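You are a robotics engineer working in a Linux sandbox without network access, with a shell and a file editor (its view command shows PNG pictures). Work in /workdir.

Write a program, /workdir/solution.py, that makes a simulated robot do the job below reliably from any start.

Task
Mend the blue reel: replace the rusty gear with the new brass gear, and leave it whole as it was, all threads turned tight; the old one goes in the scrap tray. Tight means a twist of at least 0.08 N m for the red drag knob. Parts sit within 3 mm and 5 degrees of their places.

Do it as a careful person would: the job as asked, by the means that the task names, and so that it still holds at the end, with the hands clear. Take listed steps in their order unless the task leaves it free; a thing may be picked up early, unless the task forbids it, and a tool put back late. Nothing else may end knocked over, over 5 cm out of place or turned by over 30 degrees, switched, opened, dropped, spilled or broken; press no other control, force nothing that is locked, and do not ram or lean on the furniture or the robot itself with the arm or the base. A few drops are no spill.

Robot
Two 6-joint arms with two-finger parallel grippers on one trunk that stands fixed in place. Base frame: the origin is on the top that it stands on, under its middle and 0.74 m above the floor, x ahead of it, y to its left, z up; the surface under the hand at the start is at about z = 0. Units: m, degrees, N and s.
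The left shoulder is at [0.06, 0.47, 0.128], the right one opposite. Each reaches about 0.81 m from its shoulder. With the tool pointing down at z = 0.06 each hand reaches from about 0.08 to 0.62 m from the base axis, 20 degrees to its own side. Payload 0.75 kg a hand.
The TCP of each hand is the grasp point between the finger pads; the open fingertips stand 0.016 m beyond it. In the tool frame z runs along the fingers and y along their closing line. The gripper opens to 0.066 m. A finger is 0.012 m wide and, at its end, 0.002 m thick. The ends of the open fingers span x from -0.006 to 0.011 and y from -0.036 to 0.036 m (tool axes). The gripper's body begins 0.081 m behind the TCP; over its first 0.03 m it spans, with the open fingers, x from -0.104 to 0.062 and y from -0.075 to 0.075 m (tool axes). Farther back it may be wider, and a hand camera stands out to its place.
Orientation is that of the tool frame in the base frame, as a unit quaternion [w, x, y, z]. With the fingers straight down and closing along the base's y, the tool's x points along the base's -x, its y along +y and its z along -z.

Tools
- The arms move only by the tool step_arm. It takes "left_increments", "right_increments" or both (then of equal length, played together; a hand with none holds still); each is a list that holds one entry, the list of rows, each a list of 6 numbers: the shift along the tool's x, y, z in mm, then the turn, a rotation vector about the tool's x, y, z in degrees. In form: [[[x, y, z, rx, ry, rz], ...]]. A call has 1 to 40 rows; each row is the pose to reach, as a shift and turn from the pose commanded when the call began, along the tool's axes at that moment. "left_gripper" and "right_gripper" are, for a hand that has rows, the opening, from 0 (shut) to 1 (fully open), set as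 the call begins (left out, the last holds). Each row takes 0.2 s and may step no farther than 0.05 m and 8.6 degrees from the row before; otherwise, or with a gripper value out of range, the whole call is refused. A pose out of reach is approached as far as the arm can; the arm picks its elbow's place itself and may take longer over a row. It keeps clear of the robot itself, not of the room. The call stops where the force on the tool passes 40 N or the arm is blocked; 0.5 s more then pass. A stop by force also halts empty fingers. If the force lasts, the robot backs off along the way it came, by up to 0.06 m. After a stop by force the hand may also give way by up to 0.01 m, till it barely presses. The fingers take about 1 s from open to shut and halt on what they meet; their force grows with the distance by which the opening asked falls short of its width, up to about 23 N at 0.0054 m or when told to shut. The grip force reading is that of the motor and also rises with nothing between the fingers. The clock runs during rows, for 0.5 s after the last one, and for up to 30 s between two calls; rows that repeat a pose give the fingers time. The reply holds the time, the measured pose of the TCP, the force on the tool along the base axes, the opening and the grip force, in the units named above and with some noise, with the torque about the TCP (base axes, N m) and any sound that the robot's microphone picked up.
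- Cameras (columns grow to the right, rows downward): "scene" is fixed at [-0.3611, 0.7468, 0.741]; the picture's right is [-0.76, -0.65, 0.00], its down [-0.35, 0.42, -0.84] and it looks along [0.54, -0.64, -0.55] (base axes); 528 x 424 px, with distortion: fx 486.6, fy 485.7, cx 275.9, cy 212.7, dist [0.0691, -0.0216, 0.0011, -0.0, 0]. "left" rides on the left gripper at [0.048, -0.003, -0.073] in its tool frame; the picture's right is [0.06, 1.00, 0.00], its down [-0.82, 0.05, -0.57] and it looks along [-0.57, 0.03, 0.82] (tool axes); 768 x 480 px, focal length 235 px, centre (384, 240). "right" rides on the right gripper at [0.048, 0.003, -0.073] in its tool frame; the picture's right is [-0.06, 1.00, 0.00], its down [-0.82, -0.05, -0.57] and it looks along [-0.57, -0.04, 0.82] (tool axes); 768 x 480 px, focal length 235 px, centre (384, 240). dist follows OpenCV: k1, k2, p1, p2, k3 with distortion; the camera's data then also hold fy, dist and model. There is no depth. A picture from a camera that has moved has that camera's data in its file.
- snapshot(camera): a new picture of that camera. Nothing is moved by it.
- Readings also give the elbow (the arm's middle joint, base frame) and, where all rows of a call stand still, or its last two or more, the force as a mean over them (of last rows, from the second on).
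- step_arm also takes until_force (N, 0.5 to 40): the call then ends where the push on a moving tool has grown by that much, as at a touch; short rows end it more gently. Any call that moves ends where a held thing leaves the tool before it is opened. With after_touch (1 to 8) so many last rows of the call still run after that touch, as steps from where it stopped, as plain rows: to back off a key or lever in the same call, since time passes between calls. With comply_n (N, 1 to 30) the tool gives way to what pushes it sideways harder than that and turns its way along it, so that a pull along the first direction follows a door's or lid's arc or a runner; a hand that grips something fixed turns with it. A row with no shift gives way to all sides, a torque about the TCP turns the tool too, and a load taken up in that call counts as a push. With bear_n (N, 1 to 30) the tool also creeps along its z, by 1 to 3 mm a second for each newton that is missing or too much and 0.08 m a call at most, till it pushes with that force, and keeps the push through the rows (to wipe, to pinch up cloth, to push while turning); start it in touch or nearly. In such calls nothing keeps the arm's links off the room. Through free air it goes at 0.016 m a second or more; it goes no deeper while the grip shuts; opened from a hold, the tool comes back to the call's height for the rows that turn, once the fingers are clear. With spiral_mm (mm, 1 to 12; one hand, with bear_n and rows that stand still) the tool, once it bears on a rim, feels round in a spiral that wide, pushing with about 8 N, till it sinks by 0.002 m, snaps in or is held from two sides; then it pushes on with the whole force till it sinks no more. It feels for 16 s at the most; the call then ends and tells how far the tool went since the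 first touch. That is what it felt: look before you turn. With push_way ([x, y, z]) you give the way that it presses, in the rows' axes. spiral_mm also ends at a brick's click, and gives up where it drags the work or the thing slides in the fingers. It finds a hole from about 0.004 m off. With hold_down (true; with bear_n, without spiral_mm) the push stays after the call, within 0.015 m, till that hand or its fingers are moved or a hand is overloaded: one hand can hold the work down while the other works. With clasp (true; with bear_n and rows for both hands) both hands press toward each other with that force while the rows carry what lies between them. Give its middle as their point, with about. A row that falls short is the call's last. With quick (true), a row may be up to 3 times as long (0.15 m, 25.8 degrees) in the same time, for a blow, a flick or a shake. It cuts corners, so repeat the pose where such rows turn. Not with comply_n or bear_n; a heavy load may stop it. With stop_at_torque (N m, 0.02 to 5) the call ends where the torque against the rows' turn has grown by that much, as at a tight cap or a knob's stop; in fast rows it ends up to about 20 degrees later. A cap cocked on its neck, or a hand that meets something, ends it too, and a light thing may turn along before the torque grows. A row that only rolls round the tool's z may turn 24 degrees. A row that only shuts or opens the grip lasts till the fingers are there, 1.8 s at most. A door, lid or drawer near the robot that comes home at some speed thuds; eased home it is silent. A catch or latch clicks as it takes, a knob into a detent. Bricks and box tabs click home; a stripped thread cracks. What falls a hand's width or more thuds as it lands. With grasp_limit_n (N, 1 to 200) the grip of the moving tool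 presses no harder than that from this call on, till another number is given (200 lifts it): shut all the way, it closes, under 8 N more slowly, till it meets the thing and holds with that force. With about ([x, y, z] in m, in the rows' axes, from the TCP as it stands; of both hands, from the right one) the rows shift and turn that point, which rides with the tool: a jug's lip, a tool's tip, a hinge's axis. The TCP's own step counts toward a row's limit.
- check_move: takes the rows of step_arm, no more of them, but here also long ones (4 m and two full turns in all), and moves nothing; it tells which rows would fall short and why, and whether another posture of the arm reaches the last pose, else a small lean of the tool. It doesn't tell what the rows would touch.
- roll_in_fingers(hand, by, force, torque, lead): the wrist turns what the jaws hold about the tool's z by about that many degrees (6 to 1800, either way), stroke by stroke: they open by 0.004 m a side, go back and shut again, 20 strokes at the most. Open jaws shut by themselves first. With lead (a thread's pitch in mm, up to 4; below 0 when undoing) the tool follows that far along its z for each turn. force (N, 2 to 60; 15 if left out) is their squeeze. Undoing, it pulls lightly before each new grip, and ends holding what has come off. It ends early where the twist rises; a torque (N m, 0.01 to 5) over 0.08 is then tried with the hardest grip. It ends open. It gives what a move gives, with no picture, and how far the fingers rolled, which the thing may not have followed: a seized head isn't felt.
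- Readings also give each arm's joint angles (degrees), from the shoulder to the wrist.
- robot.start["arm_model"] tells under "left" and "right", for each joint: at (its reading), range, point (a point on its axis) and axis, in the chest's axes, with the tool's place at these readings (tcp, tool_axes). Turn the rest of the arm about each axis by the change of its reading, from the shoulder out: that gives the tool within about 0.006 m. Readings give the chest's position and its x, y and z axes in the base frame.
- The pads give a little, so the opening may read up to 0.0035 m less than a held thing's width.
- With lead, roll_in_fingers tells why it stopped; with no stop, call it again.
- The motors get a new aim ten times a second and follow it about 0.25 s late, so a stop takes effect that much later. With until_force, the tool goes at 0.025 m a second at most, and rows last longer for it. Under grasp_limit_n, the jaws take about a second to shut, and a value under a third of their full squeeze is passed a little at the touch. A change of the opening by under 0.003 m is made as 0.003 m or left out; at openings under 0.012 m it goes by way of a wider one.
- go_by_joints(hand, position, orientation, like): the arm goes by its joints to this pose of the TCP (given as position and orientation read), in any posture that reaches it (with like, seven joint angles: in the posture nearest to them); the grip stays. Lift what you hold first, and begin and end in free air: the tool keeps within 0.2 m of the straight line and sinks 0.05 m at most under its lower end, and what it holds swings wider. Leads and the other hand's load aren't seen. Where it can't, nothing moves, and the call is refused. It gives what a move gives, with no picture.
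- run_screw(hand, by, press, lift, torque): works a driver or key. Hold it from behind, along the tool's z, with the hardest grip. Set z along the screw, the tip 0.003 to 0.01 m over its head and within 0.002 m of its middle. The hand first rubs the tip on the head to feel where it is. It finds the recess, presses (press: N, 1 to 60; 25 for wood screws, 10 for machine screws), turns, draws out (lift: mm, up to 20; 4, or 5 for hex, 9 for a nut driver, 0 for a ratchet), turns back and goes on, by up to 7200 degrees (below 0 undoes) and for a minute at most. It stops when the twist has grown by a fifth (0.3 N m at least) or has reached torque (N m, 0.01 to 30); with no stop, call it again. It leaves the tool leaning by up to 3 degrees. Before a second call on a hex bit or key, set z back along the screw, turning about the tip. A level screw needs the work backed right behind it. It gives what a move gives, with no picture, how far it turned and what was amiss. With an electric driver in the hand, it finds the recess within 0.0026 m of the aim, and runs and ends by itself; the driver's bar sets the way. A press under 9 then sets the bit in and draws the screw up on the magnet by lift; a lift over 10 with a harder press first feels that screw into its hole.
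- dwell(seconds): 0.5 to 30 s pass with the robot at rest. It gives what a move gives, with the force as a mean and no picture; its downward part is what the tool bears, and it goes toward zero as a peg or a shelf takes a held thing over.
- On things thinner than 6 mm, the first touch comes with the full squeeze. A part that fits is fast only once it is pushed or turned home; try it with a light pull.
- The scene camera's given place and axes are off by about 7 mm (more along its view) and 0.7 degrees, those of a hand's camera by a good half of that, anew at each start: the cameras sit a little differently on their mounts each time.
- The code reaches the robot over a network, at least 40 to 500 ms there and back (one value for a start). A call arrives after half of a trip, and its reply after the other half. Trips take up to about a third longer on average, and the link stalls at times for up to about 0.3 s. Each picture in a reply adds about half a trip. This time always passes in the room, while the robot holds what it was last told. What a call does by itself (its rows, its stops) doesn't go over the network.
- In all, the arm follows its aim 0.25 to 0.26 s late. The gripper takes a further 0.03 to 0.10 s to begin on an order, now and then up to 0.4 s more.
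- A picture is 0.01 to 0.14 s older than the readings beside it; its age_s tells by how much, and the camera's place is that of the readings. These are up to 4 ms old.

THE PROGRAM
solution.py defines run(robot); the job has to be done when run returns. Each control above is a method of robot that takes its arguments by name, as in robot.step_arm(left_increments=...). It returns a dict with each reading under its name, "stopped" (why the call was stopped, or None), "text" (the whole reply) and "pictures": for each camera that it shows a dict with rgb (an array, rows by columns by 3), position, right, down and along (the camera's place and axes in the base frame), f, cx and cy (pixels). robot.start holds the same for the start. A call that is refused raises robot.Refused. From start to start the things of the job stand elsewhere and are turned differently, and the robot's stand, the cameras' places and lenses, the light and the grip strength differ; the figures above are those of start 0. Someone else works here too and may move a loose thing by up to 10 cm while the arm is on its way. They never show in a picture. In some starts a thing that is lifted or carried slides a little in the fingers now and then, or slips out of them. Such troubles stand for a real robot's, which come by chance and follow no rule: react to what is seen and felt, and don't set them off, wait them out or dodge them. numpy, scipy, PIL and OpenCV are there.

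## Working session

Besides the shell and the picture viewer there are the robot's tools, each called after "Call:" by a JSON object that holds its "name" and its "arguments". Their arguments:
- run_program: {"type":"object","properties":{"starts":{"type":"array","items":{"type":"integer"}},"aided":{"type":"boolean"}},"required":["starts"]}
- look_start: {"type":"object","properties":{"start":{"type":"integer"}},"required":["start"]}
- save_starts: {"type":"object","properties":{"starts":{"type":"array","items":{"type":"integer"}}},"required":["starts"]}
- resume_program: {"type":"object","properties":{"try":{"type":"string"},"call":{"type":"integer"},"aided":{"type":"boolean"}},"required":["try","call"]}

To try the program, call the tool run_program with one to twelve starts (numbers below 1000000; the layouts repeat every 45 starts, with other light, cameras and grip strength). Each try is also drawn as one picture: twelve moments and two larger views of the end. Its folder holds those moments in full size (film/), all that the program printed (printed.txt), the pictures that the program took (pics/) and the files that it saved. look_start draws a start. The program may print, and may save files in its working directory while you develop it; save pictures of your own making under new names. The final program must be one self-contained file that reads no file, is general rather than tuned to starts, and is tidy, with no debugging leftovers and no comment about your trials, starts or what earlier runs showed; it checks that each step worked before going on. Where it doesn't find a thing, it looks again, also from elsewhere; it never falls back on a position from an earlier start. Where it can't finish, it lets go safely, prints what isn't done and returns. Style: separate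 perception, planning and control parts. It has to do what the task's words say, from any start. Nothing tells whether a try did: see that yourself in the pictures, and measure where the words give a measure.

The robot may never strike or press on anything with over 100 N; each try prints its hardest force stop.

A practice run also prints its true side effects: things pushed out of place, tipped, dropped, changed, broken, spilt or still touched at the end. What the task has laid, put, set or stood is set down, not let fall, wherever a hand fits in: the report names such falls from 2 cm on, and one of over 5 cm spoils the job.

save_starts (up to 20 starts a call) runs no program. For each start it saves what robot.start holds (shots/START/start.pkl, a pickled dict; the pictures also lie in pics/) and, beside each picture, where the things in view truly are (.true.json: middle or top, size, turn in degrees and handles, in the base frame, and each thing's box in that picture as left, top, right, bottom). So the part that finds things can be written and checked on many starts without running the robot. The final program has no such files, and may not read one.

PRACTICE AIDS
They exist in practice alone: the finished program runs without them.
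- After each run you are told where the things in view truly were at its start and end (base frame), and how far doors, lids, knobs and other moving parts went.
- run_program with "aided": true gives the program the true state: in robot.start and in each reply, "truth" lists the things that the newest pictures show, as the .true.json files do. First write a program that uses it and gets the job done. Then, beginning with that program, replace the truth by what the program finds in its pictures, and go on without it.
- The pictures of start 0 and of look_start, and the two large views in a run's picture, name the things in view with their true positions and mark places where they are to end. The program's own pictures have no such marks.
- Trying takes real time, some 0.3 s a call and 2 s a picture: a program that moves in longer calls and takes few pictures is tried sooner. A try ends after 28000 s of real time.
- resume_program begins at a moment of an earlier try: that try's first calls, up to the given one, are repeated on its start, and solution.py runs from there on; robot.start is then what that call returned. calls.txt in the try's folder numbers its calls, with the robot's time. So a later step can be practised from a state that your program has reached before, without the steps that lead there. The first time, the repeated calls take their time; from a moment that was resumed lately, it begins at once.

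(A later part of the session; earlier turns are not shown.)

```bash
cd /workdir; cat src/a_geometry.py src/b_views.py
```

```text
"""Replace the rusty gear of the fishing reel with the brass one.

Lengths are in metres and angles in degrees unless a name says otherwise.
Poses are 4 x 4 matrices in the base frame.
"""
from dataclasses import dataclass
from functools import lru_cache
from itertools import product

import cv2
import numpy as np
import scipy.sparse as sparse
from scipy.ndimage import distance_transform_edt, map_coordinates
from scipy.spatial.transform import Rotation

# =============================================================================
# Geometry
# =============================================================================

MM = 0.001
UP = np.array([0.0, 0.0, 1.0])
inv = np.linalg.inv


class Trouble(Exception):
    """A step could not be done."""


def unit(v):
    return v / np.linalg.norm(v, axis=-1, keepdims=True)


def turn(axis, angle):
    return Rotation.from_euler(axis, angle, degrees=True).as_matrix()


def nearest_rotation(matrix):
    u, _, v = np.linalg.svd(matrix)
    return u @ v


def make_pose(rotation, position):
    pose = np.eye(4)
    pose[:3, :3], pose[:3, 3] = rotation, position
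    return pose


def pose_of(step):
    """The pose for a shift in mm and a rotation vector in degrees."""
    return make_pose(Rotation.from_rotvec(step[3:], degrees=True).as_matrix(), np.asarray(step[:3]) * MM)


def step_of(pose):
    """The shift in mm and the rotation vector in degrees of a pose."""
    return np.r_[pose[:3, 3] / MM, Rotation.from_matrix(pose[:3, :3]).as_rotvec(degrees=True)]


def difference(to, start):
    """Shift (mm) and turn (degrees) from one pose to another, along the base axes."""
    return step_of(make_pose(to[:3, :3] @ start[:3, :3].T, to[:3, 3] - start[:3, 3]))


def displaced(pose, step):
    """The pose moved by a shift (mm) and a turn (degrees) along the base axes."""
    change = pose_of(step)
    return make_pose(change[:3, :3] @ pose[:3, :3], pose[:3, 3] + change[:3, 3])


def raised(pose, height):
    return make_pose(pose[:3, :3], pose[:3, 3] + height * UP)


def drawn_back(pose, way):
    """A tool pose drawn back along the fingers."""
    return make_pose(pose[:3, :3], pose[:3, 3] - way * pose[:3, 2])


def upright(position):
    return make_pose(np.eye(3), position)


def tilt_of(pose):
    return np.degrees(np.arccos(np.clip(pose[2, 2], -1, 1)))


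def apply(pose, points):
    return np.asarray(points) @ pose[:3, :3].T + pose[:3, 3]


def pointing_down(position, heading, pitch=0.0, roll=0.0):
    """A tool pose with the fingers down and the hand's camera facing the heading."""
    rotation = turn('z', heading) @ turn('y', pitch) @ turn('x', roll) @ np.diag([-1.0, 1.0, -1.0])
    return make_pose(rotation, position)


def heading_of(pose):
    return np.degrees(np.arctan2(-pose[1, 0], -pose[0, 0]))


def pitch_of(pose, heading):
    """How far the top of a thing is tipped toward a heading."""
    ahead, _, up = pose[:3, 2] @ turn('z', heading)
    return np.degrees(np.arctan2(ahead, up))


def circle(radius, count=12):
    angles = np.linspace(0, 2 * np.pi, count, endpoint=False)
    return radius * np.c_[np.cos(angles), np.sin(angles), 0 * angles]


def span(a, b):
    """The distance between points, seen from above."""
    return np.linalg.norm(a[..., :2] - b[..., :2], axis=-1)


def cross_matrices(v):
    zero = np.zeros(len(v))
    return np.stack([zero, -v[:, 2], v[:, 1], v[:, 2], zero, -v[:, 0], -v[:, 1], v[:, 0], zero], 1).reshape(-1, 3, 3)


class Chain:
    """The kinematics of one arm's six moving joints."""

    def __init__(self, start, side):
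        model = start['arm_model'][side]
        chest = make_pose(nearest_rotation(np.array(start['chest axes']).T), start['chest position'])
        self.moving = [j for j, (low, high) in enumerate(model['range']) if high > low]
        self.home = np.array(model['at'])[self.moving]
        self.limits = np.array(model['range'])[self.moving]
        self.points = apply(chest, np.array(model['point'])[self.moving])
        self.axes = unit(np.array(model['axis'])[self.moving]) @ chest[:3, :3].T
        self.tool = chest @ make_pose(nearest_rotation(np.array(model['tool_axes']).T), model['tcp'])
        self.shoulder = self.points[1]

    def pose_and_jacobian(self, joints):
        """The tool's pose, and its shift (mm) and turn (degrees) per degree of each joint."""
        frame, points, axes = np.eye(4), [], []
        for point, axis, angle in zip(self.points, self.axes, np.radians(joints - self.home)):
            points.append(apply(frame, point))
            axes.append(frame[:3, :3] @ axis)
            rotation = cv2.Rodrigues(axis * angle)[0]
            frame = frame @ make_pose(rotation, point - rotation @ point)
        pose = frame @ self.tool
        shifts = np.radians(np.cross(axes, pose[:3, 3] - np.array(points))) / MM
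        return pose, np.r_[shifts.T, np.array(axes).T]

    def pose(self, joints):
        return self.pose_and_jacobian(joints)[0]

    def solve(self, pose, guess):
        """The joint angles near the guess that reach the pose, or None."""
        joints = np.array(guess, float)
        for _ in range(40):
            now, jacobian = self.pose_and_jacobian(joints)
            miss = difference(pose, now)
            if np.abs(miss).max() < 0.002:
                inside = (joints > self.limits[:, 0]) & (joints < self.limits[:, 1])
                return joints if inside.all() else None
            change = np.linalg.lstsq(jacobian, miss, rcond=1e-6)[0]
            joints += change * min(1.0, 15 / np.abs(change).max())
        return None

    def refine(self, joints, pose):
        """Joint angles that agree best with the rounded angles and the pose of one reading."""
        now, jacobian = self.pose_and_jacobian(joints)
        weights = 1 / np.array([0.12] * 3 + [0.06] * 3)
        matrix = np.r_[jacobian * weights[:, None], np.eye(6) / 0.04]
        return joints + np.linalg.lstsq(matrix, np.r_[difference(pose, now) * weights, np.zeros(6)], rcond=None)[0]


# =============================================================================
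# Perception: cameras and the calibration of an arm from its own pictures
# =============================================================================

class ArmModel:
    """How an arm and its camera truly stand, given what the motors read."""

    # How large the errors usually are: the camera's slip on its mount (mm, degrees), the joints' offsets.
    USUAL_ERRORS = np.array([2.5, 2.5, 3.5, 0.35, 0.35, 0.35, 0.01, 2.0, 2.0, 2.5, 2.5, 2.5])

    def __init__(self, chain):
        self.chain = chain
        self.errors = np.zeros(len(self.USUAL_ERRORS))

    @property
    def offsets(self):
        return self.errors[6:12]

    def tool(self, joints):
        return self.chain.pose(joints + self.offsets)

    def joints_for(self, pose, guess):
        joints = self.chain.solve(pose, guess + self.offsets)
        return None if joints is None else joints - self.offsets

    def mount(self, view, errors):
        """The camera's pose in the tool frame."""
        return inv(self.chain.pose(view.joints)) @ view.read_pose @ pose_of(errors[:6])

    def camera(self, view, errors):
        return self.chain.pose(view.joints + errors[6:12]) @ self.mount(view, errors)


class View:
    """One picture with the pose of its camera."""

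    def __init__(self, picture, joints):
        self.rgb = picture['rgb']
        axes = np.stack([picture['right'], picture['down'], picture['along']], 1)
        self.read_pose = make_pose(nearest_rotation(axes), picture['position'])
        self.pose = self.read_pose
        self.joints = joints
        self.tool = None
        self.focal = np.array([picture['f'], picture.get('fy', picture['f'])])
        self.centre = np.array([picture['cx'], picture['cy']]) - 0.5
        self.distortion = np.array(picture.get('dist', np.zeros(5)), float)

    def correct(self, model):
        self.pose = model.camera(self, model.errors)
        self.tool = model.tool(self.joints)
        return self

    @property
    def position(self):
        return self.pose[:3, 3]

    @lru_cache(maxsize=8)
    def log_colours(self, blur):
        """The logarithms of the colours, whose differences don't depend on the light, and their spread."""
        logs = np.log(cv2.GaussianBlur(self.rgb.astype(np.float32), (0, 0), blur) + 12)
        return np.dstack([logs, logs.std(-1) * np.float32(1.7)])

    def project(self, points):
        return self.pixels_of((np.asarray(points) - self.position) @ self.pose[:3, :3])

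    def pixels_of(self, local):
        """The pixels of points given in the camera's own axes."""
        flat = local[..., :2] / np.maximum(local[..., 2:], 1e-4)
        if self.distortion.any():
            square = np.minimum((flat ** 2).sum(-1, keepdims=True), 1.5)
            flat = flat * (1 + self.distortion[0] * square + self.distortion[1] * square ** 2)
        return flat * self.focal + self.centre

    def rays(self, pixels):
        bent = (np.asarray(pixels, float) - self.centre) / self.focal
        flat = bent
        for _ in range(4 if self.distortion.any() else 0):
            square = (flat ** 2).sum(-1, keepdims=True)
            flat = bent / (1 + self.distortion[0] * square + self.distortion[1] * square ** 2)
        return unit(np.concatenate([flat, np.ones(flat.shape[:-1] + (1,))], -1) @ self.pose[:3, :3].T)

    def on_level(self, pixels, height):
        """Where the rays through the pixels meet the level plane at this height."""
        rays = self.rays(pixels)
        return self.position + rays * (height - self.position[2]) / np.minimum(rays[..., 2:], -1e-3)

    def sample(self, image, points):
        """The values of an image of this view at the points; zero for those out of sight."""
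        pixels = self.project(points)
        inside = self.contains(pixels)
        columns, rows = np.moveaxis(np.where(inside[..., None], pixels, 0).round().astype(int), -1, 0)
        return image[rows, columns] * inside

    def contains(self, pixels, margin=2):
        rows, columns = self.rgb.shape[:2]
        return ((pixels >= margin) & (pixels <= np.array([columns, rows]) - 1 - margin)).all(-1)


def meeting_point(origins, rays):
    """The point nearest to all rays, and the angle in degrees by which the rays spread."""
    across = np.eye(3) - rays[:, :, None] * rays[:, None, :]
    spread = np.degrees(np.sqrt(max(np.linalg.eigvalsh(across.mean(0))[0], 0)))
    return np.linalg.solve(across.sum(0) + 1e-9 * np.eye(3), np.einsum('nij,nj->i', across, origins)), spread


def finger_shadow(views):
    """The pixels that stay dark in all views: the hand's own open fingers."""
    greys = np.stack([cv2.GaussianBlur(cv2.cvtColor(v.rgb, cv2.COLOR_RGB2GRAY), (0, 0), 1) for v in views])
    brightest = np.percentile(greys, 90, axis=0)
    return brightest < 0.45 * np.median(brightest[:len(brightest) // 3])


FINGERTIPS = np.array([[3, -33, 16], [3, 33, 16]]) * MM     # the middle of each open finger's end


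def find_fingertips(views, mount):
    """The pixels at which the ends of the open fingers show."""
    greys = np.stack([cv2.cvtColor(v.rgb, cv2.COLOR_RGB2GRAY) for v in views]).astype(np.float32)
    brightness = cv2.GaussianBlur(np.percentile(greys, 80, axis=0).astype(np.float32), (0, 0), 0.7)
    found = []
    for tip, side in zip(FINGERTIPS, (-1, 1)):
        corners = tip + np.array([[5, 8.9 * side, -7.3], [5, 0, 0], [-5, 0, 0], [-7.7, 0, -17]]) * MM
        outline = views[0].pixels_of(apply(inv(mount), corners))
        along = np.diff(outline, axis=0)
        probes = (outline[:-1, None] + along[:, None] * np.linspace(0.1, 0.9, 12)[:, None]).reshape(-1, 2)
        outward = np.repeat(side * unit(along[:, ::-1] * [-1, 1]), 12, axis=0)
        shift = np.zeros(2)
        for reach, step in ((36, 1.0), (1.5, 0.1)):
            steps = np.arange(-reach, reach + step, step)
            shifts = shift + np.stack(np.meshgrid(steps, steps), -1).reshape(-1, 2)
            outside, inside = (map_coordinates(brightness, (shifts[:, None] + probes + way * outward).T[::-1], order=1)
                               for way in (1, -1))
            shift = shifts[np.sqrt(np.maximum(outside - inside, 0)).sum(0).argmax()]
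        found.append(views[0].pixels_of(apply(inv(mount), tip)) + shift)
    return np.array(found)


def find_features(view, hidden):
    grey = cv2.cvtColor(view.rgb, cv2.COLOR_RGB2GRAY)
    grey = cv2.convertScaleAbs(grey, alpha=float(np.clip(235 / np.percentile(grey, 98), 1, 3)))
    sift = cv2.SIFT_create(nfeatures=1500, contrastThreshold=0.012, enable_precise_upscale=True)
    keys, marks = sift.detectAndCompute(grey, (~hidden).astype(np.uint8))
    if marks is None:
        return np.zeros((0, 2)), np.zeros(0), np.zeros((0, 128), np.float32)
    marks = np.sqrt(marks / (marks.sum(1, keepdims=True) + 1e-9))
    return np.array([k.pt for k in keys]), np.array([k.size for k in keys]), marks


def match_features(first, second, features_1, features_2, slack):
    """Pairs of like features whose rays meet within the slack (pixels)."""
    if min(len(features_1[0]), len(features_2[0])) < 2:
        return []
    rays_1, rays_2 = first.rays(features_1[0]), second.rays(features_2[0])
    baseline = unit(second.position - first.position + 1e-9)
    off_plane = np.abs(unit(np.cross(baseline, rays_1)) @ rays_2.T) * first.focal[0]
    diverging = (rays_2 @ baseline)[None] > (rays_1 @ baseline)[:, None] + slack / first.focal[0]
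    likeness = np.where((off_plane < slack) & ~diverging, features_1[2] @ features_2[2].T, 0)
    best = likeness.argmax(1)
    runner_up, winner = np.sqrt(np.maximum(2 - 2 * np.partition(likeness, -2, axis=1)[:, -2:], 0)).T
    good = (winner < 0.75 * runner_up) & (winner < 0.45) & (likeness.argmax(0)[best] == np.arange(len(best)))
    return list(zip(np.nonzero(good)[0], best[good]))


def link_features(views, features, slack):
    """Points seen in three or more views, and the sightings (view, point, column, row, size)."""
    first = np.cumsum([0] + [len(f[0]) for f in features])
    links = [(first[i] + a, first[j] + b) for i in range(len(views)) for j in range(i)
             for a, b in match_features(views[i], views[j], features[i], features[j], slack)]
    links = np.array(links, int).reshape(-1, 2)
    graph = sparse.coo_matrix((np.ones(len(links)), links.T), shape=(first[-1], first[-1]))
    labels = sparse.csgraph.connected_components(graph, directed=False)[1]
    seen_in = np.repeat(np.arange(len(views)), np.diff(first))
    pixels, sizes = (np.concatenate([f[k] for f in features]) for k in (0, 1))
    rays = np.concatenate([v.rays(f[0]) for v, f in zip(views, features)])
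    origins = np.array([v.position for v in views])[seen_in]
    points, sightings = [], []
    for label in np.nonzero(np.bincount(labels) >= 3)[0]:
        track = np.nonzero(labels == label)[0]
        track = track[np.bincount(seen_in[track])[seen_in[track]] == 1]
        if len(track) < 3:
            continue
        point, spread = meeting_point(origins[track], rays[track])
        if spread > 1.5 and (((point - origins[track]) * rays[track]).sum(1) > 0.04).all():
            sightings += [(seen_in[k], len(points), *pixels[k], sizes[k]) for k in track]
            points.append(point)
    return np.array(points).reshape(-1, 3), np.array(sightings).reshape(-1, 5)


def block_matrix(blocks, columns, count):
    """A sparse matrix with one block in each block row."""
    return sparse.bsr_matrix((blocks, columns, np.arange(len(blocks) + 1)),
                             shape=(len(blocks) * blocks.shape[1], count * blocks.shape[2])).tocsr()


def adjust_bundle(model, views, points, sightings, fingertips, tolerance):
    """Fit the arm's errors and the points to the sightings; returns the points that fit."""
    view_of, point_of = sightings[:, 0].astype(int), sightings[:, 1].astype(int)
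    sharpness = 1 / (0.3 * np.maximum(sightings[:, 4] / 3, 1))
    focal, centre = views[0].focal, views[0].centre
    count = len(model.errors)
    spread = np.r_[model.USUAL_ERRORS, np.tile([0.15] * 3 + [0.02] * 3, len(views))]
    unknowns = np.r_[model.errors, np.zeros(6 * len(views))]

    def fingertip_miss(errors):
        return (views[0].pixels_of(apply(inv(model.mount(views[0], errors)), FINGERTIPS)) - fingertips).ravel() / 0.4

    nudged = model.errors + np.eye(count) / 100
    slopes = [[difference(model.camera(v, errors), model.camera(v, model.errors)) * 100 for errors in nudged]
              for v in views]
    to_poses = sparse.hstack([sparse.csr_matrix(np.transpose(slopes, (0, 2, 1)).reshape(-1, count)),
                              sparse.identity(6 * len(views))]).tocsr()
    to_tips = np.zeros((4, len(unknowns)))
    to_tips[:, :count] = np.transpose([(fingertip_miss(errors) - fingertip_miss(model.errors)) * 100 for errors in nudged])
    for round_ in range(16):
        poses = np.array([displaced(model.camera(v, unknowns[:count]), jitter)
                          for v, jitter in zip(views, unknowns[count:].reshape(-1, 6))])[view_of]
        arm = points[point_of] - poses[:, :3, 3]
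        local = np.einsum('nji,nj->ni', poses[:, :3, :3], arm)
        depth = np.maximum(local[:, 2:], 0.01)
        miss = local[:, :2] / depth * focal + centre - sightings[:, 2:4]
        scale = max(0.5, tolerance * 0.65 ** round_)
        weight = sharpness / np.sqrt(1 + (miss ** 2).sum(1) / scale ** 2)
        slope = np.concatenate([np.broadcast_to(np.eye(2), (len(arm), 2, 2)), (-local[:, :2] / depth)[..., None]], 2)
        by_point = (slope * (focal * weight[:, None] / depth)[..., None]) @ poses[:, :3, :3].transpose(0, 2, 1)
        by_pose = np.concatenate([-by_point * MM, np.radians(by_point @ cross_matrices(arm))], 2)
        a = block_matrix(by_pose, view_of, len(views)) @ to_poses
        b = block_matrix(by_point, point_of, len(points))
        residual = (miss * weight[:, None]).ravel()
        firmness = np.zeros((len(points), 3, 3))
        np.add.at(firmness, point_of, by_point.transpose(0, 2, 1) @ by_point)
        firmness += np.eye(3) * (100 + 1e-6 * np.trace(firmness, axis1=1, axis2=2))[:, None, None]
        looseness = block_matrix(inv(firmness), np.arange(len(points)), len(points))
        coupling, pull = a.T @ b, b.T @ residual
        normal = (a.T @ a - coupling @ looseness @ coupling.T).toarray() + to_tips.T @ to_tips + np.diag(spread ** -2)
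        gradient = (a.T @ residual - coupling @ (looseness @ pull) + to_tips.T @ fingertip_miss(unknowns[:count])
                    + unknowns / spread ** 2)
        change = -np.linalg.solve(normal, gradient)
        unknowns += change
        points = points - (looseness @ (pull + coupling.T @ change)).reshape(-1, 3)
    model.errors = unknowns[:count]
    return points[np.bincount(point_of, np.linalg.norm(miss, axis=1) < 0.8, len(points)) >= 3]


def calibrate(model, views):
    """Learn the arm's errors from overlapping views with open fingers; returns the points seen."""
    hidden = cv2.dilate(finger_shadow(views).astype(np.uint8), np.ones((9, 9), np.uint8)) > 0
    features = [find_features(view, hidden) for view in views]
    fingertips = find_fingertips(views, model.mount(views[0], np.zeros(6)))
    for slack in (20, 2):
        points, sightings = link_features([v.correct(model) for v in views], features, slack)
        if len(points) < 20:
            return points
        points = adjust_bundle(model, views, points, sightings, fingertips, slack)
    for view in views:
        view.correct(model)
    return points
```

```bash
cd /workdir; cat src/c_parts.py src/c_table.py
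```

```text
# =============================================================================
# Perception: round parts, found by fitting their outlines to pictures
# =============================================================================

# Cues: weights for the logarithms of red, green and blue, and for colourfulness.
RED = np.array([0.7, -1.0, 0.3, 0.0])
YELLOW = np.array([0.3, 0.7, -1.0, 0.0])
GOLD = np.array([0.4, 0.6, -0.5, 0.0])
RUST = np.array([0.8, -0.4, -0.6, 0.0])
WARM = np.array([0.6, 0.2, -0.8, 0.0])
DARK = np.array([-1.0, -1.0, -1.0, 0.0]) / 3
GREY = np.array([0.0, 0.0, 0.0, -1.5])


@dataclass
class Ring:
    """A circle on a part (mm, from its foot) across which the colour changes."""
    radius: float
    height: float
    cue: object = None      # the tint that is stronger inside than outside; None for any change
    side: int = 0           # +1 or -1 if, from above, only the half near to or far from the camera shows
    face: int = 0           # +1 or -1 if it shows only from above or from below
    thin: bool = False      # a line of that tint, not an edge
    absent: bool = False    # it counts in favour if nothing shows there
    ragged: float = 0.0     # how far teeth stand out from the circle
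    weight: float = 1.0

    def probes(self, facing, pixel, count):
        """Points inside the outline, and for each of them those outside; facing is the camera's direction."""
        spread = np.radians(75 if self.side else 180 - 180 / count)
        far = self.side * facing[2] < 0
        angles = np.arctan2(facing[1], facing[0]) + np.pi * far + np.linspace(-spread, spread, count)
        outward = np.c_[np.cos(angles), np.sin(angles), 0 * angles]
        points = (self.radius * outward + self.height * UP) * MM
        across = unit(np.cross(facing, np.cross(UP, outward)))
        across = across * np.sign((across * outward).sum(1, keepdims=True)) * pixel + outward * self.ragged * MM
        if self.thin:
            return points, [points - 1.8 * across, points + 1.8 * across]
        return points - across, [points + across]


@dataclass
class Flanks:
    """The two straight outlines of a cylinder (mm)."""
    radius: float
    low: float
    high: float
    cue: object = None
    weight: float = 1.0
    face, absent = 0, False

    def probes(self, facing, pixel, count):
        outward = unit(np.cross(UP, facing)) * np.repeat([-1, 1], count // 2)[:, None]
        points = (self.radius * outward + np.tile(np.linspace(self.low, self.high, count // 2), 2)[:, None] * UP) * MM
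        return points - outward * pixel, [points + outward * pixel]


def outline_scores(outlines, view, feet, rotations, reach, count=36):
    """How well the outlines fit a view, from 0 to 1, for each place of the foot; reach is in pixels."""
    colours = view.log_colours(0.6 * reach)
    offset = view.position - feet.mean(0)
    pixel = reach * max(offset @ -view.pose[:3, 2], 0.03) / view.focal[0]
    facing = unit(offset) @ rotations.mean(0)

    def colours_at(points):
        pixels = view.project(feet[:, None] + points @ rotations.transpose(0, 2, 1)).astype(np.float32)
        return cv2.remap(colours, pixels, None, cv2.INTER_LINEAR)

    total, outlines = 0, [outline for outline in outlines if not outline.face or outline.face * facing[2] > 0.3]
    for outline in outlines:
        inside, outsides = outline.probes(facing, pixel, count)
        changes = colours_at(inside) - np.array([colours_at(outside) for outside in outsides])
        change = np.linalg.norm(changes[..., :3], axis=-1) / 2 if outline.cue is None else changes @ outline.cue
        change = change.min(0)
        fit = (change / (np.abs(change) + 0.25)).mean(1)
        total += outline.weight * (0.25 - fit if outline.absent else fit)
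    return total / sum(outline.weight for outline in outlines) * view.contains(view.project(feet), 8)


def disc_grid(radius, step):
    steps = np.arange(-np.ceil(radius / step), np.ceil(radius / step) + 1) * step
    grid = np.stack(np.meshgrid(steps, steps, [0.0]), -1).reshape(-1, 3)
    return grid[np.linalg.norm(grid, axis=1) <= radius]


def search_outlines(outlines, views, centre, radius, witnesses):
    """The place on the level of the centre that fits best in so many of the views, and its score."""
    patch = disc_grid(0.043, 2 * MM)
    feet = (centre + disc_grid(radius + 0.03, 0.06))[:, None] + patch[np.abs(patch).max(1) < 0.031]
    scores = np.zeros((len(views),) + feet.shape[:2])
    for view, view_scores in zip(views, scores):
        for index in np.nonzero(view.contains(view.project(feet.mean(1)), -20))[0]:
            view_scores[index] = outline_scores(outlines, view, feet[index], np.eye(3)[None], 1.8, 14)
    scores = np.sort(scores, axis=0)[-witnesses:].mean(0)
    return feet.reshape(-1, 3)[scores.argmax()], scores.max()


def fit_outlines(outlines, views, guess, radius, height_spread=0.0, tilt_spread=0.0):
    """The pose of a part whose foot is within the radius of the guessed pose, and how well it fits."""
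    foot, rotation = guess[:3, 3], guess[:3, :3]

    def scores_of(steps, reach):
        tilts = Rotation.from_rotvec(np.c_[steps[:, 3:], 0 * steps[:, 3]], degrees=True).as_matrix()
        feet, rotations = foot + steps[:, :3] @ rotation.T, rotation @ tilts
        return np.mean([outline_scores(outlines, view, feet, rotations, reach) for view in views], 0), feet, rotations

    pixel = min(np.linalg.norm(view.position - foot) for view in views) / views[0].focal[0]
    grid = np.pad(disc_grid(radius, 1.5 * pixel), ((0, 0), (0, 2)))
    grid = np.concatenate([grid + [0, 0, level * height_spread, 0, 0] for level in ((-1, 0, 1) if height_spread else (0,))])
    best = grid[np.concatenate([scores_of(steps, 1.6)[0] for steps in np.array_split(grid, len(grid) // 5000 + 1)]).argmax()]
    shape = np.diag([1.5 * pixel, 1.5 * pixel, height_spread / 2, tilt_spread, tilt_spread])
    random = np.random.default_rng(0)
    for round_ in range(18 if tilt_spread else 10):
        draws = random.standard_normal((100, 5)) @ shape.T
        steps = best + np.r_[draws, -draws]
        leaders = steps[np.argsort(-scores_of(steps, 1.6 if round_ < 3 else 1.0)[0])[:30]]
        values, axes = np.linalg.eigh((leaders - best).T @ (leaders - best) / len(leaders))
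        best, shape = leaders.mean(0), axes * np.sqrt(np.maximum(values, 0)) * 1.15
    score, feet, rotations = scores_of(best[None], 1.0)
    return make_pose(rotations[0], feet[0]), score[0]


@dataclass(frozen=True, eq=False)
class Part:
    """A part of the reel. Heights count from its foot."""
    name: str
    radius: float
    height: float
    hold: float         # the height at which the pads take it when it stands
    waist: float        # and when it has fallen over
    seat: float         # how far below the shaft's tip its foot lies when fitted
    mouth: float        # the height at which its bore begins
    outlines: tuple     # those that show when it stands
    good_fit: float     # the score from which they count as seen
    all_round: tuple    # the outlines that show from any side
    fair_fit: float     # the score from which those count as seen
    reversible: bool = False

    @property
    def opening(self):
        return min(2 * self.radius + 0.018, 0.066)

    def middle(self, pose):
        return apply(pose, self.height / 2 * UP)

    def extent(self, pose):
        """How far it reaches below and above its middle."""
        tilt = np.radians(tilt_of(pose))
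        return self.height / 2 * abs(np.cos(tilt)) + self.radius * np.sin(tilt)

    def resting(self, point, floor):
        """About where its middle is if it rests in some way at a point, on a floor of that height."""
        return np.r_[point[:2], floor + (self.height / 2 + self.radius) / 2]

    @property
    def righting(self):
        """The tilt from which it still falls back onto its foot."""
        return np.degrees(np.arctan2(self.radius, self.height / 2)) - 8

    def lying(self, middle, rotation):
        return make_pose(rotation, middle - rotation[:, 2] * self.height / 2)


def drum(radius, low, high, cue, ragged=0.0):
    """The outlines of a cylinder against what lies behind it."""
    return (Ring(radius, high, cue, side=-1, ragged=ragged), Ring(radius, low, cue, side=1, ragged=ragged),
            Flanks(radius + ragged / 2, low, high, cue, weight=min((high - low) / radius, 1)))


def gear(name, radius, cue, good_fit, marks, reversible):
    return Part(name, 0.012, 0.011, 0.0075, 0.004, 0.060, 0.0,
                (Ring(3.1, 11, DARK), Ring(radius, 8, cue, ragged=0.9, weight=1.5)), good_fit,
                drum(radius, 0, 8.5, cue, 0.9) + (Ring(2.9, 10.5, DARK, face=1), Ring(2.9, 0, DARK, face=-1)) + marks,
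                0.36, reversible)


KNOB = Part('drag knob', 0.019, 0.019, 0.005, 0.0025, 0.011, 0.0,
            (Ring(18.8, 1, RED, side=1), Ring(18.8, 5, RED, side=-1)), 0.35,
            drum(18.8, 0.5, 5, RED) + (Ring(3.1, 0, DARK, face=-1, weight=0.5),), 0.3)
SPOOL = Part('spool', 0.0285, 0.052, 0.039, 0.011, 0.063, 0.022,
             (Ring(3.4, 52, DARK), Ring(28.2, 51.3, YELLOW, side=-1)), 0.3,
             (Ring(28.3, 0, YELLOW, side=1), Ring(28.2, 50, YELLOW, side=-1), Flanks(28.3, 1, 19, YELLOW),
              Ring(3.4, 52, DARK, face=1)), 0.3)
BEARING = Part('bearing', 0.0085, 0.008, 0.0065, 0.004, 0.049, 0.0,
               (Ring(3.1, 8, DARK), Ring(5.9, 8, RED, thin=True), Ring(8.5, 7.5, GREY, side=-1),
                Ring(8.5, 7.5, side=-1, weight=0.5)), 0.28,
               drum(8.5, 0.3, 7.7, GREY)
               + tuple(ring for height, face in ((8, 1), (0, -1))
                       for ring in (Ring(3.1, height, DARK, face=face), Ring(5.9, height, RED, face=face, thin=True),
                                    Ring(8.4, height, side=face, face=face))), 0.25, True)
HUB = (Ring(7.2, 9.5, face=1, thin=True, weight=1.5), Ring(7.2, -1, face=-1, thin=True, absent=True, weight=1.5))
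RUSTY_GEAR = gear('rusty gear', 11.5, RUST, 0.25, (), True)
BRASS_GEAR = gear('brass gear', 12, GOLD, 0.4, HUB, False)


def axis_rotations(count):
    """Rotations that turn an upright axis into directions spread evenly over the sphere."""
    steps = np.arange(count)
    angles = np.c_[137.5 * steps, np.degrees(np.arccos(np.linspace(1, -1, count)))]
    return Rotation.from_euler('ZY', angles, degrees=True).as_matrix()


def fit_any_pose(part, views, centre):
    """The pose of a part that lies in any way with its middle near the centre, and how well it fits."""
    reach = 2.0 + 60 * part.radius
    step = 0.9 * reach * np.linalg.norm(views[0].position - centre) / views[0].focal[0]
    middles = np.concatenate([centre + disc_grid(0.02 + part.radius / 2, step) + level * UP
                              for level in np.arange(-2, 3) * (0.002 + part.height / 8)])
    rotations = axis_rotations(120)
    scores = sum(np.array([outline_scores(part.all_round, view, middles - rotation[:, 2] * part.height / 2,
                                          rotation[None], reach, 12) for rotation in rotations]) for view in views)
    guesses = []
    for index in np.argsort(-scores.max(1)):
        if len(guesses) < 6 and all(rotations[index, :, 2] @ guess[:3, 2] < 0.8 for guess in guesses):
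            guesses.append(part.lying(middles[scores[index].argmax()], rotations[index]))
    pose, score = max((fit_outlines(part.all_round, views, guess, step, step, 8) for guess in guesses),
                      key=lambda fit: fit[1])
    if part.reversible and tilt_of(pose) > 90:
        pose = part.lying(part.middle(pose), pose[:3, :3] @ turn('x', 180))
    return pose, score


# Outlines on the reel, counted from the shaft's tip. Each landmark is the uppermost thing when so many
# parts are fitted (the rotor's nut, a gear, the bearing, the spool, the knob), with its good fit.
SHAFT_TIP = (Flanks(2.8, -10, -2, GREY), Flanks(2.8, -10, -2), Ring(2.4, -0.7, GREY, side=-1), Ring(2.4, -0.7, side=-1))
LANDMARKS = (((Ring(5.75, -62, WARM),), 0.33),
             ((Ring(12.8, -55, WARM, ragged=0.9),), 0.42),
             ((Ring(8.8, -42.5, GREY), Ring(5.9, -42, RED, thin=True)), 0.15),
             ((Ring(28.2, -11.7, YELLOW, side=-1),), 0.27),
             ((Ring(18.8, -10, RED, side=1), Ring(18.8, -6, RED, side=-1)), 0.35))
WHOLE = len(LANDMARKS) - 1


@dataclass
class Reel:
    """The reel as last seen."""
    count: int              # how many parts are on the shaft
    tip: np.ndarray         # the shaft's tip
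    axis: np.ndarray        # the point at the tip's height over the middle of the uppermost part
    lift: float             # how far the knob stands over its seat


def read_reel(views, tip, radius):
    """What close views show of the reel, whose shaft's tip is expected within a radius; or None."""
    for count in range(WHOLE, -1, -1):
        outlines, good_fit = LANDMARKS[count]
        play = 3 * MM * (count == WHOLE)
        pose, score = fit_outlines(outlines, views, upright(tip + play * UP), radius, play)
        if score > good_fit:
            axis = np.r_[pose[:2, 3], tip[2]]
            if count == WHOLE:
                return Reel(count, axis, axis, pose[2, 3] - tip[2])
            pose, score = fit_outlines(SHAFT_TIP, views, pose, 3 * MM)
            return Reel(count, pose[:3, 3] if score > 0.22 else axis, axis, 0.0)
    return None


# =============================================================================
# Perception: the bench, its free room and the tray
# =============================================================================

def tints(view):
    colours = view.log_colours(1.0)
    return colours[..., 0:2] - colours[..., 1:3]


def leaning_board(points):
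    """The points that lie on one leaning plane, such as the leaflet's face, and its upward normal; or None."""
    points = points[(points[:, 2] > 0.015) & (np.abs(points).max(1) < 0.7)]
    if len(points) < 15:
        return None
    a, b, c = points[np.random.default_rng(0).integers(len(points), size=(3, 600))]
    normals = unit(np.cross(b - a, c - a) + [1e-12, 0, 0])
    on_plane = np.abs(normals @ points.T - (normals * a).sum(1, keepdims=True)) < 4 * MM
    on_plane &= (np.abs(np.abs(normals[:, 2:]) - 0.45) < 0.3)
    face = points[on_plane[on_plane.sum(1).argmax()]]
    if len(face) < 15:
        return None
    normal = np.linalg.svd(face - face.mean(0), full_matrices=False)[2][2]
    return face, normal * np.sign(normal[2])


@dataclass
class Tray:
    """The scrap tray as last seen."""
    middle: np.ndarray      # of its floor
    angle: float

    SIZE, FLOOR, HEIGHT, GOOD_FIT = np.array([0.12, 0.10]), 0.004, 0.022, 0.68

    def local(self, points):
        return (points[..., :2] - self.middle[:2]) @ turn('z', self.angle)[:2, :2]

    def beyond(self, points):
        """How far the points lie outside its rim, seen from above."""
        return (np.abs(self.local(points)) - self.SIZE / 2).max(-1)


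@dataclass
class Cradle:
    """The room that the reel takes in its cradle."""
    tip: np.ndarray         # the shaft's tip
    angle: float            # the direction of the reel's foot
    spool_on: bool = True

    # Boxes between two corners, in mm from the shaft's tip with x toward the foot.
    SUPPORTS = [(-66, -76, -175, 66, 76, -160),     # the cradle's plate
                (-43, -32, -160, 43, 32, -130),     # its block
                (-29, -29, -90, 29, 29, -64)]       # the rotor
    OTHERS = [(-32, -20, -130, 34, 30, -88),        # the body
              (-10, -47, -88, 10, -31, -35), (-10, 31, -88, 10, 47, -35),       # the rotor's arms
              (-49, -26, -51, -32, 26, -37), (-40, -46, -51, 0, -24, -37), (-40, 24, -51, 0, 46, -37),   # the bail
              (30, -7, -118, 86, 7, -88), (81, -10, -141, 91, 10, -56),         # the stem and the foot
              (-55, 24, -120, 8, 56, -100), (-64, 54, -121, -36, 89, -93),      # the crank
              (-4, -4, -64, 4, 4, 1)]               # the shaft
    SPOOL = [(-29, -29, -64, 29, 29, -10), (-19, -19, -10, 19, 19, 14)]

    def boxes(self):
        return np.reshape(self.SUPPORTS + self.OTHERS + self.SPOOL * self.spool_on, (-1, 2, 3)) * MM

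    def local(self, points):
        return (points - self.tip) @ turn('z', self.angle)

    def distance(self, points, floor=-1.0):
        """How far the points are from what reaches above a floor; below zero inside."""
        low, high = np.moveaxis(self.boxes()[self.boxes()[:, 1, 2] + self.tip[2] > floor], 1, 0)
        outside = np.abs(self.local(points)[..., None, :] - (low + high) / 2) - (high - low) / 2
        return (np.linalg.norm(np.maximum(outside, 0), axis=-1) + np.minimum(outside.max(-1), 0)).min(-1)

    def covers(self, points, margin):
        """Whether the points are over the plate, or within a margin of that."""
        return (np.abs(self.local(points)[..., :2]) < self.boxes()[0, 1, :2] + margin).all(-1)

    def floor_under(self, point, level):
        """The height of what a thing with its middle at this point would rest on."""
        local = self.local(point)
        tops = [self.tip[2] + high[2] for _, high in self.boxes()[:len(self.SUPPORTS)]
                if (np.abs(local[:2]) < high[:2]).all() and local[2] > high[2] - 0.003]
        return max(tops + [level])


class Bench:
    """What a hand's views show of the bench. The room in front of bare wood or mat is free."""

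    UNSEEN, WOOD, MAT, PLAIN, OTHER = range(5)
    BARE = (WOOD, MAT)

    def __init__(self, views, points):
        self.fingers = cv2.dilate(finger_shadow(views).astype(np.uint8), np.ones((9, 9), np.uint8)) > 0
        samples = np.concatenate([tints(view)[::6, ::6][view.rgb[::6, ::6].mean(-1) > 70] for view in views])
        self.neutral = np.zeros(2)      # the tint that grey things have in this camera
        for reach in (0.18, 0.12, 0.08, 0.08, 0.06):
            near = np.linalg.norm(samples - self.neutral, axis=1) < reach
            self.neutral = np.median(samples[near], axis=0) if near.any() else self.neutral
        self.views, self.sights = views, [(view, self.label(view)) for view in views]
        heights = points[np.abs(points[:, 2]) < 0.01, 2]
        self.level = np.median(np.r_[heights, 0.002, 0.002])
        self.board = leaning_board(points)

    def label(self, view):
        """What each pixel shows: wood, mat, something plain grey or something else."""
        red, yellow = np.moveaxis(tints(view) - self.neutral, -1, 0)
        wood = (red > 0.1) & (red < 0.42) & (yellow > 0.08) & (yellow < 0.42) & (np.abs(yellow - red) < 0.16)
        mat = (red < -0.15) & (yellow > 0.03) & (yellow < 0.35)
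        bare = cv2.morphologyEx((wood | mat).astype(np.uint8), cv2.MORPH_CLOSE, np.ones((5, 5), np.uint8))
        bare = cv2.morphologyEx(bare, cv2.MORPH_OPEN, np.ones((9, 9), np.uint8)) > 0
        plain = (np.hypot(red, yellow) < 0.2) & (view.rgb.mean(-1) > 55)
        return np.select([self.fingers, bare & (red < 0), bare, plain],
                         [self.UNSEEN, self.MAT, self.WOOD, self.PLAIN], self.OTHER).astype(np.uint8)

    def seen_at(self, points):
        return np.array([view.sample(labels, points) for view, labels in self.sights])

    def sees_through(self, points, views=()):
        """Whether bare bench shows behind the points, in the survey or else in some further views."""
        sights = [(view, self.label(view)) for view in views] or self.sights
        return np.any([np.isin(view.sample(labels, points), self.BARE) for view, labels in sights], 0)

    def solid_cells(self, grid):
        """Which points of a grid (x, y, height) may be filled: by what stands on the bench, and by the leaning board."""
        unseen = ~self.sees_through(grid)
        if not self.board:
            return np.logical_and.accumulate(unseen, 2), np.zeros_like(unseen)
        face, normal = self.board       # no bench shows behind the room over its face
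        ahead, along = (grid - face.mean(0)) @ normal, unit(np.cross(UP, normal))
        spanned = (grid @ along > min(face @ along) - 0.025) & (grid @ along < max(face @ along) + 0.025)
        unseen &= ~(spanned & (ahead > 0.006) & (ahead[:, :, :1] < 0.02))
        return np.logical_and.accumulate(unseen, 2), unseen & spanned & (ahead < 0.006)

    def is_wood(self, points):
        seen = self.seen_at(points)
        return (seen == self.WOOD).sum(0) > 2 * (seen == self.MAT).sum(0)

    def find_cradle(self, tip):
        """The reel in its cradle, turned so that least of it lies where bare bench is seen."""
        shares = np.array(list(product((0.03, 0.5, 0.97), (0.03, 0.5, 0.97), (0.9,))))
        points = np.concatenate([low + shares * (high - low) for low, high in Cradle(tip, 0).boxes()])
        return Cradle(tip, min(range(0, 360, 2), key=lambda angle: np.isin(
            self.seen_at(tip + points @ turn('z', angle).T), self.BARE).sum()))

    def find_tray(self, views, around, reach, reel):
        """A grey oblong with bare bench along three of its sides, within reach of a point; and how well it fits."""
        cell = 3 * MM
        steps = np.arange(-reach - 0.1, reach + 0.1, cell)
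        grid = np.stack(np.meshgrid(around[0] + steps, around[1] + steps, self.level + Tray.HEIGHT), -1)[:, :, 0]
        seen = np.array([view.sample(self.label(view), grid) for view in views])
        greyness = np.where(np.isin(seen, self.BARE).any(0), -1, (seen == self.PLAIN).any(0)).astype(np.float32)
        offsets = np.stack(np.meshgrid(*[np.arange(-33, 34) * cell] * 2), -1)
        angles, scores = range(0, 180, 6), []
        for angle in angles:
            tray = Tray(np.zeros(3), angle)
            beyond, local = tray.beyond(offsets), tray.local(offsets) / Tray.SIZE * 2
            sides = [(beyond > 0) & (beyond < 0.015) & (way * local[..., axis] > 1) & (np.abs(local[..., 1 - axis]) < 1)
                     for axis in (0, 1) for way in (-1, 1)]
            inside, *sides = (cv2.filter2D(greyness, -1, zone / zone.sum()) for zone in [beyond < 0] + sides)
            scores.append((inside - (np.mean(sides, 0) + np.sort(sides, 0)[2]) / 2) / 2)
        scores = np.array(scores) * (span(grid, around) < reach) * (span(grid, reel) > 0.11)
        index, *best = np.unravel_index(scores.argmax(), scores.shape)
        return Tray(np.r_[grid[tuple(best)][:2], self.level + Tray.FLOOR], angles[index]), scores.max()

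    def changes(self, sight, new, known):
        """Numbered patches where something has come since an old sight; -1 on the fingers and on known things."""
        old, old_labels = sight
        pixels = np.moveaxis(np.indices(new.rgb.shape[:2])[::-1], 0, -1)
        source = old.project(new.on_level(pixels, self.level)).astype(np.float32)
        before, now = cv2.remap(old.log_colours(0.8), source, None, cv2.INTER_LINEAR), new.log_colours(0.8)
        now, near = now - np.median(now - before, axis=(0, 1)), np.ones((5, 5), np.uint8)
        changed = np.maximum(now - cv2.dilate(before, near), cv2.erode(before, near) - now).max(-1) > 0.15
        shaded = np.ptp((now - before)[..., :3], axis=-1) < 0.12
        uncovered = ~np.isin(cv2.remap(old_labels, source, None, cv2.INTER_NEAREST), self.BARE)
        changed &= ~(np.isin(self.label(new), self.BARE) & (shaded | uncovered))
        hidden = (self.fingers | ~old.contains(source)).astype(np.uint8)
        for middle, radius, extent in known:
            rim = middle + circle(radius + 0.008)
            outline = new.project(np.r_[rim - extent * UP, rim + (extent + 0.005) * UP])
            cv2.fillConvexPoly(hidden, cv2.convexHull(outline.clip(-5000, 5000).astype(np.int32)), 1)
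        changed = cv2.morphologyEx((changed & (hidden == 0)).astype(np.uint8), cv2.MORPH_CLOSE, near)
        changed = cv2.morphologyEx(changed, cv2.MORPH_OPEN, near[:3, :3])
        patches = cv2.connectedComponents(cv2.dilate(changed, near[:3, :3]))[1]
        return np.where(hidden, -1, patches)

    def new_things(self, views, known):
        """The middles of things that have come since the survey, surest first, from views that repeat its last."""
        grid = np.mgrid[-0.06:0.5:0.005, -0.7:0.62:0.005, 0.008:0.15:0.012].reshape(3, -1).T
        changes = [self.changes(sight, view, known) for sight, view in zip(self.sights[-len(views):], views)]
        hits = np.array([view.sample(patches + 1, grid) - 1 for view, patches in zip(views, changes)])
        middles = []
        while len(middles) < 6:
            votes = (hits > 0).sum(0) - 0.4 * (hits == 0).sum(0) - 5 * grid[:, 2]
            if votes.max() < 1.2:
                break
            witnesses = [(index, patch) for index, patch in enumerate(hits[:, votes.argmax()]) if patch > 0]
            rays = [views[index].rays(np.argwhere(changes[index] == patch).mean(0)[::-1]) for index, patch in witnesses]
            middles.append(meeting_point(np.array([views[index].position for index, _ in witnesses]), np.array(rays))[0])
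            for index, patch in witnesses:
                hits[index, hits[index] == patch] = -1
        return middles
```

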